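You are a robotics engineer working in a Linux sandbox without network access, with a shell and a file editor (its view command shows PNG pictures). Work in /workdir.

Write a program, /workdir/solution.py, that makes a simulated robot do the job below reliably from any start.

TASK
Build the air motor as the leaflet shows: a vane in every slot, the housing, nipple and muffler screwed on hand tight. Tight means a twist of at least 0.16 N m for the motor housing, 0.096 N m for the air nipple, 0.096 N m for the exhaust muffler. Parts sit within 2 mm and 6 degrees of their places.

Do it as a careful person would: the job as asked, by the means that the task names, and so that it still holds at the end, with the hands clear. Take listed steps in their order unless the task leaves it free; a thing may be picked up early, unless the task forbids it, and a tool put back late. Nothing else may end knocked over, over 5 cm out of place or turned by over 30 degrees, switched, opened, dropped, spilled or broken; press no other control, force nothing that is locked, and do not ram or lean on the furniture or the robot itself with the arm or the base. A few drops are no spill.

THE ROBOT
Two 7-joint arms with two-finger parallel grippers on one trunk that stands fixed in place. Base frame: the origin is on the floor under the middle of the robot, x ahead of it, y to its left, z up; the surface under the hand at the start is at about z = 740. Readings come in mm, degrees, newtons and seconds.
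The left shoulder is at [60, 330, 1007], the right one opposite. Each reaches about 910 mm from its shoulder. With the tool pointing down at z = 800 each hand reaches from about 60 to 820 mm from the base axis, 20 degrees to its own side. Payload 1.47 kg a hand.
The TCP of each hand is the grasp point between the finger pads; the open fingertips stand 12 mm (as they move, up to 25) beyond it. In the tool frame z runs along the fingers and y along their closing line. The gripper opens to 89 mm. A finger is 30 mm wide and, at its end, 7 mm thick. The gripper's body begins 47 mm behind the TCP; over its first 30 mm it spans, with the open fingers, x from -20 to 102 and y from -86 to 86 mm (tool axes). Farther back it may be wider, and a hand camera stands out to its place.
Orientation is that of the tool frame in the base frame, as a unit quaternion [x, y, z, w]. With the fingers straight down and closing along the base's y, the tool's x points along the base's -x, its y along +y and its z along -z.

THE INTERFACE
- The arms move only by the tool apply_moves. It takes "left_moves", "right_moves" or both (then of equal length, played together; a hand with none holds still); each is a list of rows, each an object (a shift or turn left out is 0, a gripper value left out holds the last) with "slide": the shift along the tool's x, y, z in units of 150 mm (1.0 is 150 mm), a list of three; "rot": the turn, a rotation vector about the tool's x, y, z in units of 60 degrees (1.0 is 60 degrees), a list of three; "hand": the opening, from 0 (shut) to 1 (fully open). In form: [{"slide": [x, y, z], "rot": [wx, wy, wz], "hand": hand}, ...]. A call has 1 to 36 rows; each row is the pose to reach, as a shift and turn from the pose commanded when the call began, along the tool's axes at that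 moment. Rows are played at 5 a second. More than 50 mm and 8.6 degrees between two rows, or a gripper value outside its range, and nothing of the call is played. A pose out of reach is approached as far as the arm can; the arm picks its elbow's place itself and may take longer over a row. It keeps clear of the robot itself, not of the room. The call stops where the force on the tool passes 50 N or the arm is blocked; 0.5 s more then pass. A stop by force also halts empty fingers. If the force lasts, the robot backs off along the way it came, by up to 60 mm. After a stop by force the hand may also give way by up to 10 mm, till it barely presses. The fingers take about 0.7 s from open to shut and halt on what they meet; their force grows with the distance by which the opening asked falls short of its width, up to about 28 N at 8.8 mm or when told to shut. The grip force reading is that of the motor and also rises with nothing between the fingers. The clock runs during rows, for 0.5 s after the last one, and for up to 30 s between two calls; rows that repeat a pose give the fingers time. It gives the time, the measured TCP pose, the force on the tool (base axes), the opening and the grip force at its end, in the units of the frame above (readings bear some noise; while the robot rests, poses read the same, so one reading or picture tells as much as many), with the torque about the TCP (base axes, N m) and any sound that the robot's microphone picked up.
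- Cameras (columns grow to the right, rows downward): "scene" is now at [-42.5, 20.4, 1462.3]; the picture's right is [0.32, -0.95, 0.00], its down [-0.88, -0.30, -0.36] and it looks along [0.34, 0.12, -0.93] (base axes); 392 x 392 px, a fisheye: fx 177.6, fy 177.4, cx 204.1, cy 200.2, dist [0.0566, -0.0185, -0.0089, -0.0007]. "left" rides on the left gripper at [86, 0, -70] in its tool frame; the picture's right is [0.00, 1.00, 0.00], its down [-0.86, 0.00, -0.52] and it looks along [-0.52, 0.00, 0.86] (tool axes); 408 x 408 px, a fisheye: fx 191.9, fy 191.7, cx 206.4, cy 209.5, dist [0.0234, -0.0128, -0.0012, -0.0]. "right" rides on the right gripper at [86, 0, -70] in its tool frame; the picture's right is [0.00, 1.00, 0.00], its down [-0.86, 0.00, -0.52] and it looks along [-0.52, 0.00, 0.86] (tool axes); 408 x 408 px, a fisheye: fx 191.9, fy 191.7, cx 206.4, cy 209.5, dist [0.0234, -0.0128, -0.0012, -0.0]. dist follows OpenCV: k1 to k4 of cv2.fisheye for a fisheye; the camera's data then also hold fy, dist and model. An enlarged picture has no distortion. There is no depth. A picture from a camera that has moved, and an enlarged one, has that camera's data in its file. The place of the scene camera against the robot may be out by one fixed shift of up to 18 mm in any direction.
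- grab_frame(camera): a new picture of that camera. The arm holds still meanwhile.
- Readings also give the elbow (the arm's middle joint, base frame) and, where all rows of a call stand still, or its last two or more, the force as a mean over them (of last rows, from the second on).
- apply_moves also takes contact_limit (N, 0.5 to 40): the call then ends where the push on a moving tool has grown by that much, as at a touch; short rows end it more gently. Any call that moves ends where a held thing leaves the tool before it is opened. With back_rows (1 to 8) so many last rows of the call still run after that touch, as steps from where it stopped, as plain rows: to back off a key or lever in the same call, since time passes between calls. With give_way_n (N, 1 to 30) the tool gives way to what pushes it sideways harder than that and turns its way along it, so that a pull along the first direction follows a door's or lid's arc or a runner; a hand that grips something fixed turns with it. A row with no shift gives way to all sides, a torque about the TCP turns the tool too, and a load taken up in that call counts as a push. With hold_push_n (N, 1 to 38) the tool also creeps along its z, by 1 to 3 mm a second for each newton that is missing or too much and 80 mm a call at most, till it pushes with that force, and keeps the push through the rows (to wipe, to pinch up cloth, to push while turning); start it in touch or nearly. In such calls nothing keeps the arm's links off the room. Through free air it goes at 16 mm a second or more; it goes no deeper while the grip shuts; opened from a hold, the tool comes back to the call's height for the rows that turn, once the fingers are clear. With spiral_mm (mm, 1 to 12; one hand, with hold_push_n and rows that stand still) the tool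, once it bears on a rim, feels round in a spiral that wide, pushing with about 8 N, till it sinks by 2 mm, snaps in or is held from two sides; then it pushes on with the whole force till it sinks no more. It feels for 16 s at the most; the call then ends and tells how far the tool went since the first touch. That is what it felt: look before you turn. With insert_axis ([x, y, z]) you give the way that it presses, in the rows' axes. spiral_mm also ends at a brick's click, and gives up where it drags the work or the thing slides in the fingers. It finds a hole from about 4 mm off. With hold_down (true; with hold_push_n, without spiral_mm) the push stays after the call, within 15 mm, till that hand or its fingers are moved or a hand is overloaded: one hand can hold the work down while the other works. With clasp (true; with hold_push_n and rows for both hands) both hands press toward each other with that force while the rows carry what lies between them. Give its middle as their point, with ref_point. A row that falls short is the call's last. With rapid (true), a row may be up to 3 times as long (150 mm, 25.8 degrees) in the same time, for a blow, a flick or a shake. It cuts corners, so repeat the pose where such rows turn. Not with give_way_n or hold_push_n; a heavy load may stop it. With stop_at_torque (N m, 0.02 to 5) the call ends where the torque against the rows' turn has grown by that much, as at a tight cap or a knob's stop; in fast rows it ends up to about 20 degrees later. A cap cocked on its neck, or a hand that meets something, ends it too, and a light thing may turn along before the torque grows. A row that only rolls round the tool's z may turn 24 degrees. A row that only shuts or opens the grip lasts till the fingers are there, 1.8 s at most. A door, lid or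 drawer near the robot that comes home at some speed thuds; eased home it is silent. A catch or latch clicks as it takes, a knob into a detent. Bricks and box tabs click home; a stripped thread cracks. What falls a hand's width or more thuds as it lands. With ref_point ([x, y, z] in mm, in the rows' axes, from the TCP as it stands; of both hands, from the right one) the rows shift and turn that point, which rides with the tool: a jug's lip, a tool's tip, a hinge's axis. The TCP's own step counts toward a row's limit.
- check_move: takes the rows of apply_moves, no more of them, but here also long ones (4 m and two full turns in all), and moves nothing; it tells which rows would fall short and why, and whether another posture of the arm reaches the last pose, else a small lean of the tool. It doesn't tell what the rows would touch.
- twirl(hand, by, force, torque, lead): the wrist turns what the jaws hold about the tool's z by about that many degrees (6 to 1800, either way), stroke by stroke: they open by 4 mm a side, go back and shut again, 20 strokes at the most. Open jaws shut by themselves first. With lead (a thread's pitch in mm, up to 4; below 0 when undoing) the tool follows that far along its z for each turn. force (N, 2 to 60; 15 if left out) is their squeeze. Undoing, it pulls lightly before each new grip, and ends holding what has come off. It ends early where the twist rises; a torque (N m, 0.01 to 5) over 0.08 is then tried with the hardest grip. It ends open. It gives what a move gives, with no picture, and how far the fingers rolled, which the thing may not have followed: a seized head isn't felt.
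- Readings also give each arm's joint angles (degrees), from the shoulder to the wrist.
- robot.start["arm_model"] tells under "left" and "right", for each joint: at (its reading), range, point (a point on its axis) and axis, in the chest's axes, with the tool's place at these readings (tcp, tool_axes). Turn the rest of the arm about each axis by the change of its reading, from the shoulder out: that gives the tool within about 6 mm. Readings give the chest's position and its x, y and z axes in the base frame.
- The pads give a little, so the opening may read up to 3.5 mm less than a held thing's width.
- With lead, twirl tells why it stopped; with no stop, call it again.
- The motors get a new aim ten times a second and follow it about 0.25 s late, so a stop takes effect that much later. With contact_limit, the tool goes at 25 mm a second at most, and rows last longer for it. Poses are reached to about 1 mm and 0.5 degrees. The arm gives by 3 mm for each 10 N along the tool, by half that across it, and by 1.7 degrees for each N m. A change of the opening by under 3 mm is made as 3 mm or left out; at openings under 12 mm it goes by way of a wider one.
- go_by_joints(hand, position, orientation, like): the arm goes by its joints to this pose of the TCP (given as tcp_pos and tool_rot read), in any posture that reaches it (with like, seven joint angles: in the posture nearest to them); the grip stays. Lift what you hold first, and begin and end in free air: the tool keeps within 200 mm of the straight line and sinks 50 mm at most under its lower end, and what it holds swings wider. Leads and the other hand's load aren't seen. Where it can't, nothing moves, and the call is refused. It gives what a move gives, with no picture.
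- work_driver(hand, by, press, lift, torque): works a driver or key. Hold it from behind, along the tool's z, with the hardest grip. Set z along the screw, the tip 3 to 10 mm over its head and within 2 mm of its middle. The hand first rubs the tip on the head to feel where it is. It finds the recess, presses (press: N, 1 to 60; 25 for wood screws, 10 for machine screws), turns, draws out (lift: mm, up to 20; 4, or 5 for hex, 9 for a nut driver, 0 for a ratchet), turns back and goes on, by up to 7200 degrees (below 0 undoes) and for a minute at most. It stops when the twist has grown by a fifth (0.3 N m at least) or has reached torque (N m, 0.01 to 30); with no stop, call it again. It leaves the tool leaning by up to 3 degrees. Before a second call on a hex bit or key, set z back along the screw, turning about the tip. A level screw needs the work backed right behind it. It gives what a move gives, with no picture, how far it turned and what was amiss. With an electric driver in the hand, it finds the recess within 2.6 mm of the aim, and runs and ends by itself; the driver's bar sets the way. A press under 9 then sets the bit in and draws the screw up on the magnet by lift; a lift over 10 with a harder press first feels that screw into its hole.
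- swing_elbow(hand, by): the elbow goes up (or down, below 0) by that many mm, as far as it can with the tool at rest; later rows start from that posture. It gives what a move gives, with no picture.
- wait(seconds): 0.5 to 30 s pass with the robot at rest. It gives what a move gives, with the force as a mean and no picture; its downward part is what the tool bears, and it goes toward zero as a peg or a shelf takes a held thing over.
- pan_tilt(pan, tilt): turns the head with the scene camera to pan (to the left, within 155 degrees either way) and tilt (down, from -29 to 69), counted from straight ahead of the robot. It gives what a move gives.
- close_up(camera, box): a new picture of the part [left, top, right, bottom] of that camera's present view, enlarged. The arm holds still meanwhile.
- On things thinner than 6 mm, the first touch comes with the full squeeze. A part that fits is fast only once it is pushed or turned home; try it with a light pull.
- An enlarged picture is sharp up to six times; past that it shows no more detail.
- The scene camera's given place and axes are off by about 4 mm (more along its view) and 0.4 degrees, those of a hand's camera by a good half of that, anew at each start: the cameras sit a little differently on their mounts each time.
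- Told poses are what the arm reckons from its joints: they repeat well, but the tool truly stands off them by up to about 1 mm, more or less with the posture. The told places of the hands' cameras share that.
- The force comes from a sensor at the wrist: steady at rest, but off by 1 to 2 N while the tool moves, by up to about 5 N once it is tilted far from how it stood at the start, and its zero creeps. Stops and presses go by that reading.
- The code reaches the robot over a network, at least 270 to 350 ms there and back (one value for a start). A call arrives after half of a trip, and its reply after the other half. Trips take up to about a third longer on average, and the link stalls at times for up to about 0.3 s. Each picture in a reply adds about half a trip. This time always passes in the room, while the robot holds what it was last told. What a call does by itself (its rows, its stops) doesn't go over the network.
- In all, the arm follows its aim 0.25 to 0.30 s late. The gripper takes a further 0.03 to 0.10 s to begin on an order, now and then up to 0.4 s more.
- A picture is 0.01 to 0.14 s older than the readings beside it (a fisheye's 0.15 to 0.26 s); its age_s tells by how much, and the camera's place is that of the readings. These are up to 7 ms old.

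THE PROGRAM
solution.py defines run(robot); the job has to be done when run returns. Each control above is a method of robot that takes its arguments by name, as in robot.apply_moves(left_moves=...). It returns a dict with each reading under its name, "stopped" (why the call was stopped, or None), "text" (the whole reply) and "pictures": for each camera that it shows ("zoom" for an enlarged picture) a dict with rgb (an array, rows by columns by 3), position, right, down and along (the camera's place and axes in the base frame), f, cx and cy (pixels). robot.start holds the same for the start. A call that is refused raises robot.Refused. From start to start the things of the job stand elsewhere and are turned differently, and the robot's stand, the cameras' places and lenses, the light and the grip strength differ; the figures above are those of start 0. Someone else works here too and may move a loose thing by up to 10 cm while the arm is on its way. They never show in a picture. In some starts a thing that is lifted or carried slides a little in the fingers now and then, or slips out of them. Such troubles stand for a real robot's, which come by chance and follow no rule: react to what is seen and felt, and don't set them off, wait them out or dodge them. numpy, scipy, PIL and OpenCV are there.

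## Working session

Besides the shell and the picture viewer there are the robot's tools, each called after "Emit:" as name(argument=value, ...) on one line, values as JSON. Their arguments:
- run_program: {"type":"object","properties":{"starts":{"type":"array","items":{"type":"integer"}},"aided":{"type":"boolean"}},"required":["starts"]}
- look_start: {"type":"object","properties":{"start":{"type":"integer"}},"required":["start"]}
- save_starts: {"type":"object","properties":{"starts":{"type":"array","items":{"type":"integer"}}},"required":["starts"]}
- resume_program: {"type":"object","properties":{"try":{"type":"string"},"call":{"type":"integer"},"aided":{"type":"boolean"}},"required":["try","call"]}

Start 0 reads:
t: 0.0
left_tcp_pos: [443.6, 132.6, 1030.0]
left_tool_rot: [0.0, 1.0, 0.0, 0.0]
left_ft_force: [0.0, 0.0, 0.0]
left_ft_torque: [0.0, 0.0, 0.0]
left_opening: 88.8
left_grasp_force: 0.1
left_joint angles: [48.5, -9.8, -19.7, 116.4, -3.4, 72.9, -149.9]
left_elbow: [72.9, 342.0, 1303.9]
right_tcp_pos: [431.0, -168.9, 1051.0]
right_tool_rot: [0.001, 1.0, 0.0, 0.001]
right_ft_force: [0.0, 0.0, 0.0]
right_ft_torque: [0.0, 0.0, 0.0]
right_opening: 88.8
right_grasp_force: 0.1
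right_joint angles: [84.7, -25.2, -50.3, 117.6, -19.5, 79.7, -139.1]
right_elbow: [90.9, -427.9, 1286.1]
chest position: [0.0, 0.0, 1007.0]
chest axes: [[1.0, -0.0004, 0.0], [0.0004, 1.0, 0.0], [0.0, 0.0, 1.0]]
head pan, tilt: [18.9, 68.8]
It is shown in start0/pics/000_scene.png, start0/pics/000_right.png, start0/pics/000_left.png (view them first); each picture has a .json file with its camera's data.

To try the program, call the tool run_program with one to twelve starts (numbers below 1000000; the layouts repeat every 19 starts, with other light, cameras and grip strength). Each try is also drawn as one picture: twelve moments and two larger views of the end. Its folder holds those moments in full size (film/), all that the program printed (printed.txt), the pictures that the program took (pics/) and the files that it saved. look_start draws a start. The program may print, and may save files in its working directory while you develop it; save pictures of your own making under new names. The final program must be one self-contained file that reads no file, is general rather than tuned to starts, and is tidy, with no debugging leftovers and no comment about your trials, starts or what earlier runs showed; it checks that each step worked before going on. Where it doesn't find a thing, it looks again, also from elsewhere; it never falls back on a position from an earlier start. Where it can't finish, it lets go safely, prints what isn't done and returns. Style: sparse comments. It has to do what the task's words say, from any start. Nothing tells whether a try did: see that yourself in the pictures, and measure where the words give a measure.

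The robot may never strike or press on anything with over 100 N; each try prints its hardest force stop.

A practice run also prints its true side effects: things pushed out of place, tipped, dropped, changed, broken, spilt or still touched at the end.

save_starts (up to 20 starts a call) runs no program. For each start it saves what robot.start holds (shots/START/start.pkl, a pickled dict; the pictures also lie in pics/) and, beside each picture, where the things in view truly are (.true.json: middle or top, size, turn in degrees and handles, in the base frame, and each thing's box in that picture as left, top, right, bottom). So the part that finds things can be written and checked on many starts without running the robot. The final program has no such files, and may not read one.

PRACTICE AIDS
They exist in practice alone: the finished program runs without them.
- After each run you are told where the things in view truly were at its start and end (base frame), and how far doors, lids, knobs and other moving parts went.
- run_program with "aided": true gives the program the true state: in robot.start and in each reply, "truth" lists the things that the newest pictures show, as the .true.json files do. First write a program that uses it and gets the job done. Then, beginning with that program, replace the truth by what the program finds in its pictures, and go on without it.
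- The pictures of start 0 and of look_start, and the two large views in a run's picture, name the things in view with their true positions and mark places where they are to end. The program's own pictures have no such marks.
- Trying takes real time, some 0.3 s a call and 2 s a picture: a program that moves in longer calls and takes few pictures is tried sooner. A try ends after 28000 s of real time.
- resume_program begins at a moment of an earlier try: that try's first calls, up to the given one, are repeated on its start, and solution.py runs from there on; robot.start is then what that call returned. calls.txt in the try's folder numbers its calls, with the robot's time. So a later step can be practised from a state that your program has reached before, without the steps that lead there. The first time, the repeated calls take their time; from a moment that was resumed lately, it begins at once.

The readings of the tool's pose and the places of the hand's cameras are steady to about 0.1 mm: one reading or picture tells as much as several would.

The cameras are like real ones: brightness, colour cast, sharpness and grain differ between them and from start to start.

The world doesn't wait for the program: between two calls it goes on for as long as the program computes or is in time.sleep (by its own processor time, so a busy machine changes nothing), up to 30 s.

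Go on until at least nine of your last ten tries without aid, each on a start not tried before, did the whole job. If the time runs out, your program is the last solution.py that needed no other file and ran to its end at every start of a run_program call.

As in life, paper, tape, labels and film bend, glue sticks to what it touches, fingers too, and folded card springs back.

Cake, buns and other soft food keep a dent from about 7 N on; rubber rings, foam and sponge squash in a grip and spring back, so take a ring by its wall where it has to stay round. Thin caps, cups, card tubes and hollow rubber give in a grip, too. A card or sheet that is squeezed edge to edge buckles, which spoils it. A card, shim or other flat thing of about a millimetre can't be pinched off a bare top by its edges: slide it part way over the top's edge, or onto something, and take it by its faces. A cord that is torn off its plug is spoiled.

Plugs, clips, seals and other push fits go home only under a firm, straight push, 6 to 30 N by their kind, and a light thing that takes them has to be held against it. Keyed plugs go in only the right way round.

```bash
cd /workdir; ls -laR . | head -50; cat start0/pics/*.json; nproc; free -g; python3 -c "import cv2, numpy, scipy; print(cv2.__version__, numpy.__version__, scipy.__version__)"
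```

```text
.:
total 16
drwxr-xr-x  4 agent agent 4096 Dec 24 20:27 .
drwxr-xr-x 22 root  root  4096 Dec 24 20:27 ..
drwxr-xr-x  2 agent agent 4096 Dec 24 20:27 pics
drwxr-xr-x  3 agent agent 4096 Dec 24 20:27 start0

./pics:
total 8
drwxr-xr-x 2 agent agent 4096 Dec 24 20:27 .
drwxr-xr-x 4 agent agent 4096 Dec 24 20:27 ..

./start0:
total 12
drwxr-xr-x 3 agent agent 4096 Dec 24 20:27 .
drwxr-xr-x 4 agent agent 4096 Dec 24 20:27 ..
drwxr-xr-x 2 agent agent 4096 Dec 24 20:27 pics

./start0/pics:
total 724
drwxr-xr-x 2 agent agent   4096 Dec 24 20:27 .
drwxr-xr-x 3 agent agent   4096 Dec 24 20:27 ..
-rw-r--r-- 1 agent agent    270 Jan  1  1970 000_left.json
-rw-r--r-- 1 agent agent 256411 Jan  1  1970 000_left.png
-rw-r--r-- 1 agent agent    271 Jan  1  1970 000_right.json
-rw-r--r-- 1 agent agent 213186 Jan  1  1970 000_right.png
-rw-r--r-- 1 agent agent    270 Jan  1  1970 000_scene.json
-rw-r--r-- 1 agent agent 242510 Jan  1  1970 000_scene.png
{"position": [358.6, 133.2, 1101.9], "right": [0.0013, 1.0, -0.0011], "down": [0.8567, -0.0006, 0.5159], "along": [0.5159, -0.0017, -0.8567], "f": 191.9, "cx": 206.4, "cy": 209.5, "fy": 191.7, "dist": [0.0234, -0.0128, -0.0012, -0.0], "model": "fisheye", "age_s": 0.226}{"position": [345.4, -168.5, 1120.4], "right": [0.0023, 1.0, -0.0005], "down": [0.8553, -0.0018, 0.5182], "along": [0.5182, -0.0016, -0.8553], "f": 191.9, "cx": 206.4, "cy": 209.5, "fy": 191.7, "dist": [0.0234, -0.0128, -0.0012, -0.0], "model": "fisheye", "age_s": 0.231}{"position": [-42.5, 20.4, 1462.3], "right": [0.3228, -0.9465, 0.0], "down": [-0.8821, -0.3009, -0.3624], "along": [0.343, 0.117, -0.932], "f": 177.6, "cx": 204.1, "cy": 200.2, "fy": 177.4, "dist": [0.0566, -0.0185, -0.0089, -0.0007], "model": "fisheye", "age_s": 0.227}2
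               total        used        free      shared  buff/cache   available
Mem:               3           0           3           0           0           3
Swap:              0           0           0
4.12.0 2.3.5 1.16.1
```

View /workdir/start0/pics/000_scene.png

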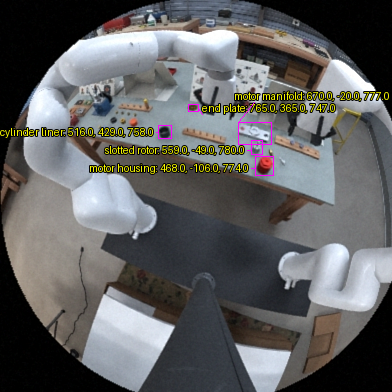

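View /workdir/start0/pics/000_right.png

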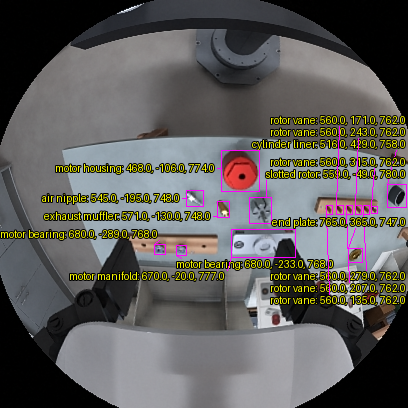

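View /workdir/start0/pics/000_left.png

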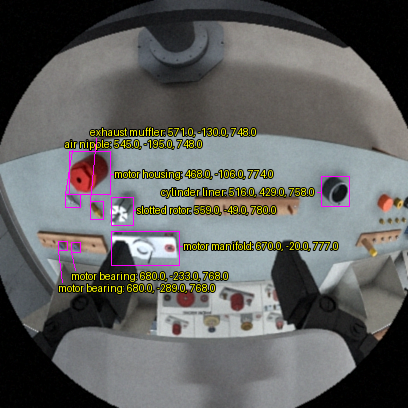

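Emit:
save_starts(starts=[0,1,2,3,4,5,6,7,8,9,10,11,12,13,14,15,16,17,18])

```text
shots/0: start.pkl, pics/000_scene.true.json, pics/000_right.true.json, pics/000_left.true.json
shots/1: start.pkl, pics/000_scene.true.json, pics/000_right.true.json, pics/000_left.true.json
shots/2: start.pkl, pics/000_scene.true.json, pics/000_right.true.json, pics/000_left.true.json
shots/3: start.pkl, pics/000_scene.true.json, pics/000_right.true.json, pics/000_left.true.json
shots/4: start.pkl, pics/000_scene.true.json, pics/000_right.true.json, pics/000_left.true.json
shots/5: start.pkl, pics/000_scene.true.json, pics/000_right.true.json, pics/000_left.true.json
shots/6: start.pkl, pics/000_scene.true.json, pics/000_right.true.json, pics/000_left.true.json
shots/7: start.pkl, pics/000_scene.true.json, pics/000_right.true.json, pics/000_left.true.json
shots/8: start.pkl, pics/000_scene.true.json, pics/000_right.true.json, pics/000_left.true.json
shots/9: start.pkl, pics/000_scene.true.json, pics/000_right.true.json, pics/000_left.true.json
shots/10: start.pkl, pics/000_scene.true.json, pics/000_right.true.json, pics/000_left.true.json
shots/11: start.pkl, pics/000_scene.true.json, pics/000_right.true.json, pics/000_left.true.json
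shots/12: start.pkl, pics/000_scene.true.json, pics/000_right.true.json, pics/000_left.true.json
shots/13: start.pkl, pics/000_scene.true.json, pics/000_right.true.json, pics/000_left.true.json
shots/14: start.pkl, pics/000_scene.true.json, pics/000_right.true.json, pics/000_left.true.json
shots/15: start.pkl, pics/000_scene.true.json, pics/000_right.true.json, pics/000_left.true.json
shots/16: start.pkl, pics/000_scene.true.json, pics/000_right.true.json, pics/000_left.true.json
shots/17: start.pkl, pics/000_scene.true.json, pics/000_right.true.json, pics/000_left.true.json
shots/18: start.pkl, pics/000_scene.true.json, pics/000_right.true.json, pics/000_left.true.json
```

Emit:
look_start(start=1)

```text
t: 0.0
left_tcp_pos: [449.1, 110.1, 1022.5]
left_tool_rot: [0.001, 1.0, 0.001, 0.0]
left_ft_force: [0.0, 0.0, 0.0]
left_ft_torque: [0.0, 0.0, 0.0]
left_opening: 89.0
left_grasp_force: 0.2
left_joint angles: [27.2, -6.0, 2.2, 114.4, 0.2, 71.6, -150.7]
left_elbow: [78.1, 318.0, 1303.9]
right_tcp_pos: [420.9, -258.4, 1038.1]
right_tool_rot: [0.001, 1.0, 0.0, 0.0]
right_ft_force: [0.0, 0.0, 0.0]
right_ft_torque: [0.0, 0.0, 0.0]
right_opening: 89.0
right_grasp_force: 0.0
right_joint angles: [88.2, -47.8, -53.9, 123.8, -36.8, 89.3, -134.0]
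right_elbow: [96.1, -528.0, 1227.0]
chest position: [-0.1, 0.1, 1007.0]
chest axes: [[1.0, -0.0004, 0.0], [0.0004, 1.0, 0.0], [0.0, 0.0, 1.0]]
head pan, tilt: [-16.1, 55.1]
pictures: runs/002_start1/pics/000_scene.png, runs/002_start1/pics/000_right.png, runs/002_start1/pics/000_left.png
```

```bash
cd /workdir; cat shots/0/pics/000_right.true.json; echo; cat shots/0/pics/000_left.true.json; echo; python3 -c "
import pickle
d=pickle.load(open('shots/0/start.pkl','rb'))
for k,v in d.items():
    if k=='pictures':
        for c,p in v.items(): print(c,{a:(b if a!='rgb' else b.shape) for a,b in p.items()})
    else: print(k,v)
"
```

```text
{"time_s": 0.0, "things": [{"name": "motor bearing", "centre": [680.0, -233.0, 768.0], "size": [26.0, 26.0, 8.0], "yaw": -90.0, "tilt": 0, "foot_top_z": [764.0, 772.0], "box": [176, 245, 186, 255]}, {"name": "motor bearing", "centre": [680.0, -289.0, 768.0], "size": [26.0, 26.0, 8.0], "yaw": -90.0, "tilt": 0, "foot_top_z": [764.0, 772.0], "box": [154, 244, 165, 254]}, {"name": "cylinder liner", "centre": [516.0, 429.0, 758.0], "size": [58.0, 58.0, 36.0], "yaw": -164.0, "tilt": 0, "foot_top_z": [740.0, 776.0], "box": [387, 184, 406, 207]}, {"name": "slotted rotor", "centre": [559.0, -49.0, 780.0], "size": [40.0, 40.0, 79.0], "yaw": -48.0, "tilt": 0, "foot_top_z": [740.0, 820.0], "box": [249, 197, 271, 223]}, {"name": "rotor vane", "centre": [560.0, 315.0, 762.0], "size": [10.0, 3.0, 36.0], "yaw": 0.0, "tilt": 0, "foot_top_z": [744.0, 779.0], "box": [371, 206, 377, 213]}, {"name": "rotor vane", "centre": [560.0, 279.0, 762.0], "size": [10.0, 3.0, 36.0], "yaw": 0.0, "tilt": 0, "foot_top_z": [744.0, 779.0], "box": [363, 205, 369, 214]}, {"name": "rotor vane", "centre": [560.0, 243.0, 762.0], "size": [10.0, 3.0, 36.0], "yaw": 0.0, "tilt": 0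, "foot_top_z": [744.0, 779.0], "box": [355, 205, 361, 214]}, {"name": "rotor vane", "centre": [560.0, 207.0, 762.0], "size": [10.0, 3.0, 36.0], "yaw": 0.0, "tilt": 0, "foot_top_z": [744.0, 779.0], "box": [346, 205, 352, 214]}, {"name": "rotor vane", "centre": [560.0, 171.0, 762.0], "size": [10.0, 3.0, 36.0], "yaw": 0.0, "tilt": 0, "foot_top_z": [744.0, 779.0], "box": [336, 205, 343, 214]}, {"name": "rotor vane", "centre": [560.0, 135.0, 762.0], "size": [10.0, 3.0, 36.0], "yaw": 0.0, "tilt": 0, "foot_top_z": [744.0, 779.0], "box": [326, 205, 332, 214]}, {"name": "end plate", "centre": [765.0, 365.0, 747.0], "size": [58.0, 58.0, 14.0], "yaw": 85.0, "tilt": 0, "foot_top_z": [740.0, 754.0], "box": [348, 248, 362, 262]}, {"name": "motor housing", "centre": [468.0, -106.0, 774.0], "size": [65.0, 65.0, 69.0], "yaw": 153.0, "tilt": 0, "foot_top_z": [740.0, 809.0], "box": [221, 150, 259, 191]}, {"name": "air nipple", "centre": [545.0, -195.0, 748.0], "size": [20.0, 17.0, 44.0], "yaw": 137.0, "tilt": 90, "foot_top_z": [740.0, 757.0], "box": [186, 190, 203, 206]}, {"name": "exhaust muffler", "centre": [571.0, -130.0, 748.0], "size": [20.0, 17.0, 42.0], "yaw": -61.0, "tilt": 96, "foot_top_z": [738.0, 759.0], "box": [217, 201, 229, 217]}, {"name": "motor manifold", "centre": [670.0, -20.0, 777.0], "size": [164.0, 66.0, 75.0], "yaw": -90.0, "tilt": 0, "foot_top_z": [740.0, 815.0], "box": [231, 229, 295, 257]}]}
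{"time_s": 0.0, "things": [{"name": "motor bearing", "centre": [680.0, -233.0, 768.0], "size": [26.0, 26.0, 8.0], "yaw": -90.0, "tilt": 0, "foot_top_z": [764.0, 772.0], "box": [71, 242, 80, 252]}, {"name": "motor bearing", "centre": [680.0, -289.0, 768.0], "size": [26.0, 26.0, 8.0], "yaw": -90.0, "tilt": 0, "foot_top_z": [764.0, 772.0], "box": [58, 241, 67, 250]}, {"name": "cylinder liner", "centre": [516.0, 429.0, 758.0], "size": [58.0, 58.0, 36.0], "yaw": -164.0, "tilt": 0, "foot_top_z": [740.0, 776.0], "box": [321, 176, 349, 206]}, {"name": "slotted rotor", "centre": [559.0, -49.0, 780.0], "size": [40.0, 40.0, 79.0], "yaw": -48.0, "tilt": 0, "foot_top_z": [740.0, 820.0], "box": [111, 197, 133, 225]}, {"name": "rotor vane", "centre": [560.0, 315.0, 762.0], "size": [10.0, 3.0, 36.0], "yaw": 0.0, "tilt": 0, "foot_top_z": [744.0, 779.0]}, {"name": "rotor vane", "centre": [560.0, 279.0, 762.0], "size": [10.0, 3.0, 36.0], "yaw": 0.0, "tilt": 0, "foot_top_z": [744.0, 779.0]}, {"name": "rotor vane", "centre": [560.0, 243.0, 762.0], "size": [10.0, 3.0, 36.0], "yaw": 0.0, "tilt": 0, "foot_top_z": [744.0, 779.0]}, {"name": "rotor vane", "centre": [560.0, 207.0, 762.0], "size": [10.0, 3.0, 36.0], "yaw": 0.0, "tilt": 0, "foot_top_z": [744.0, 779.0]}, {"name": "rotor vane", "centre": [560.0, 171.0, 762.0], "size": [10.0, 3.0, 36.0], "yaw": 0.0, "tilt": 0, "foot_top_z": [744.0, 779.0]}, {"name": "rotor vane", "centre": [560.0, 135.0, 762.0], "size": [10.0, 3.0, 36.0], "yaw": 0.0, "tilt": 0, "foot_top_z": [744.0, 779.0]}, {"name": "end plate", "centre": [765.0, 365.0, 747.0], "size": [58.0, 58.0, 14.0], "yaw": 85.0, "tilt": 0, "foot_top_z": [740.0, 754.0]}, {"name": "motor housing", "centre": [468.0, -106.0, 774.0], "size": [65.0, 65.0, 69.0], "yaw": 153.0, "tilt": 0, "foot_top_z": [740.0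, 809.0], "box": [69, 151, 110, 194]}, {"name": "air nipple", "centre": [545.0, -195.0, 748.0], "size": [20.0, 17.0, 44.0], "yaw": 137.0, "tilt": 90, "foot_top_z": [740.0, 757.0], "box": [65, 194, 80, 207]}, {"name": "exhaust muffler", "centre": [571.0, -130.0, 748.0], "size": [20.0, 17.0, 42.0], "yaw": -61.0, "tilt": 96, "foot_top_z": [738.0, 759.0], "box": [90, 201, 103, 219]}, {"name": "motor manifold", "centre": [670.0, -20.0, 777.0], "size": [164.0, 66.0, 75.0], "yaw": -90.0, "tilt": 0, "foot_top_z": [740.0, 815.0], "box": [111, 231, 179, 265]}]}
stopped None
text t: 0.0
left_tcp_pos: [443.6, 132.6, 1030.0]
left_tool_rot: [0.0, 1.0, 0.0, 0.0]
left_ft_force: [0.0, 0.0, 0.0]
left_ft_torque: [0.0, 0.0, 0.0]
left_opening: 88.8
left_grasp_force: 0.1
left_joint angles: [48.5, -9.8, -19.7, 116.4, -3.4, 72.9, -149.9]
left_elbow: [72.9, 342.0, 1303.9]
right_tcp_pos: [431.0, -168.9, 1051.0]
right_tool_rot: [0.001, 1.0, 0.0, 0.001]
right_ft_force: [0.0, 0.0, 0.0]
right_ft_torque: [0.0, 0.0, 0.0]
right_opening: 88.8
right_grasp_force: 0.1
right_joint angles: [84.7, -25.2, -50.3, 117.6, -19.5, 79.7, -139.1]
right_elbow: [90.9, -427.9, 1286.1]
chest position: [0.0, 0.0, 1007.0]
chest axes: [[1.0, -0.0004, 0.0], [0.0004, 1.0, 0.0], [0.0, 0.0, 1.0]]
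head pan, tilt: [18.9, 68.8]
t 0.0
left_tcp_pos [443.6, 132.6, 1030.0]
left_tool_rot [0.0, 1.0, 0.0, 0.0]
left_ft_force [0.0, 0.0, 0.0]
left_ft_torque [0.0, 0.0, 0.0]
left_opening 88.8
left_grasp_force 0.1
left_joint angles [48.5, -9.8, -19.7, 116.4, -3.4, 72.9, -149.9]
left_elbow [72.9, 342.0, 1303.9]
right_tcp_pos [431.0, -168.9, 1051.0]
right_tool_rot [0.001, 1.0, 0.0, 0.001]
right_ft_force [0.0, 0.0, 0.0]
right_ft_torque [0.0, 0.0, 0.0]
right_opening 88.8
right_grasp_force 0.1
right_joint angles [84.7, -25.2, -50.3, 117.6, -19.5, 79.7, -139.1]
right_elbow [90.9, -427.9, 1286.1]
chest position [0.0, 0.0, 1007.0]
chest axes [[1.0, -0.0004, 0.0], [0.0004, 1.0, 0.0], [0.0, 0.0, 1.0]]
head pan, tilt [18.9, 68.8]
scene {'position': array([ -42.5,   20.4, 1462.3]), 'right': array([ 0.3228, -0.9465,  0.    ]), 'down': array([-0.8821, -0.3009, -0.3624]), 'along': array([ 0.343,  0.117, -0.932]), 'f': 177.6, 'cx': 204.1, 'cy': 200.2, 'fy': 177.4, 'dist': array([ 0.0566, -0.0185, -0.0089, -0.0007]), 'model': 'fisheye', 'age_s': 0.227, 'rgb': (392, 392, 3)}
right {'position': array([ 345.4, -168.5, 1120.4]), 'right': array([ 2.3e-03,  1.0e+00, -5.0e-04]), 'down': array([ 0.8553, -0.0018,  0.5182]), 'along': array([ 0.5182, -0.0016, -0.8553]), 'f': 191.9, 'cx': 206.4, 'cy': 209.5, 'fy': 191.7, 'dist': array([ 0.0234, -0.0128, -0.0012, -0.    ]), 'model': 'fisheye', 'age_s': 0.231, 'rgb': (408, 408, 3)}
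left {'position': array([ 358.6,  133.2, 1101.9]), 'right': array([ 0.0013,  1.    , -0.0011]), 'down': array([ 8.567e-01, -6.000e-04,  5.159e-01]), 'along': array([ 0.5159, -0.0017, -0.8567]), 'f': 191.9, 'cx': 206.4, 'cy': 209.5, 'fy': 191.7, 'dist': array([ 0.0234, -0.0128, -0.0012, -0.    ]), 'model': 'fisheye', 'age_s': 0.226, 'rgb': (408, 408, 3)}
arm_model {'left': {'at': [48.54, -9.76, -19.73, 116.4, -3.41, 72.86, -149.91], 'range': [[-175.0, 175.0], [-116.0, 118.0], [-175.0, 175.0], [-3.0, 181.0], [-175.0, 175.0], [-95.0, 178.0], [-175.0, 175.0]], 'point': [[60.0, 330.0, 0.0], [60.0, 330.0, 0.0], [27.1, 367.2, 288.8], [72.6, 342.5, 297.1], [377.9, 171.0, 269.9], [377.9, 171.0, 269.9], [443.6, 132.9, 172.9]], 'axis': [[0.0, 0.0, -1.0], [0.7494, 0.6621, 0.0], [0.1123, -0.1271, -0.9855], [0.4851, 0.8726, -0.0572], [-0.8267, 0.4789, 0.2953], [0.5011, 0.8654, -0.0005], [0.0007, 0.0002, 1.0]], 'slides': [False, False, False, False, False, False, False], 'tcp': [443.5, 132.9, 23.1], 'tool_axes': [[-1.0, -0.0002, 0.0007], [-0.0002, 1.0, -0.0002], [-0.0007, -0.0002, -1.0]]}, 'right': {'at': [84.67, -25.22, -50.28, 117.57, -19.52, 79.66, -139.13], 'range': [[-175.0, 175.0], [-116.0, 118.0], [-175.0, 175.0], [-3.0, 181.0], [-175.0, 175.0], [-95.0, 178.0], [-175.0, 175.0]], 'point': [[60.0, -330.0, 0.0], [60.0, -330.0, 0.0], [48.4, -454.3, 265.1], [91.4, -427.8, 279.4], [373.2, -218.6, 290.5], [373.2, -218.6, 290.5], [431.0, -168.8, 193.7]], 'axis': [[0.0, 0.0, 1.0], [-0.9957, 0.0929, 0.0], [-0.0396, -0.4242, 0.9047], [-0.5716, 0.7523, 0.3277], [0.7449, 0.6432, -0.1774], [-0.6537, 0.7567, -0.0012], [0.0024, 0.0005, -1.0]], 'slides': [False, False, False, False, False, False, False], 'tcp': [431.3, -168.8, 43.9], 'tool_axes': [[-1.0, 0.0009, -0.0024], [0.0009, 1.0, 0.0005],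 [0.0024, 0.0005, -1.0]]}}
```

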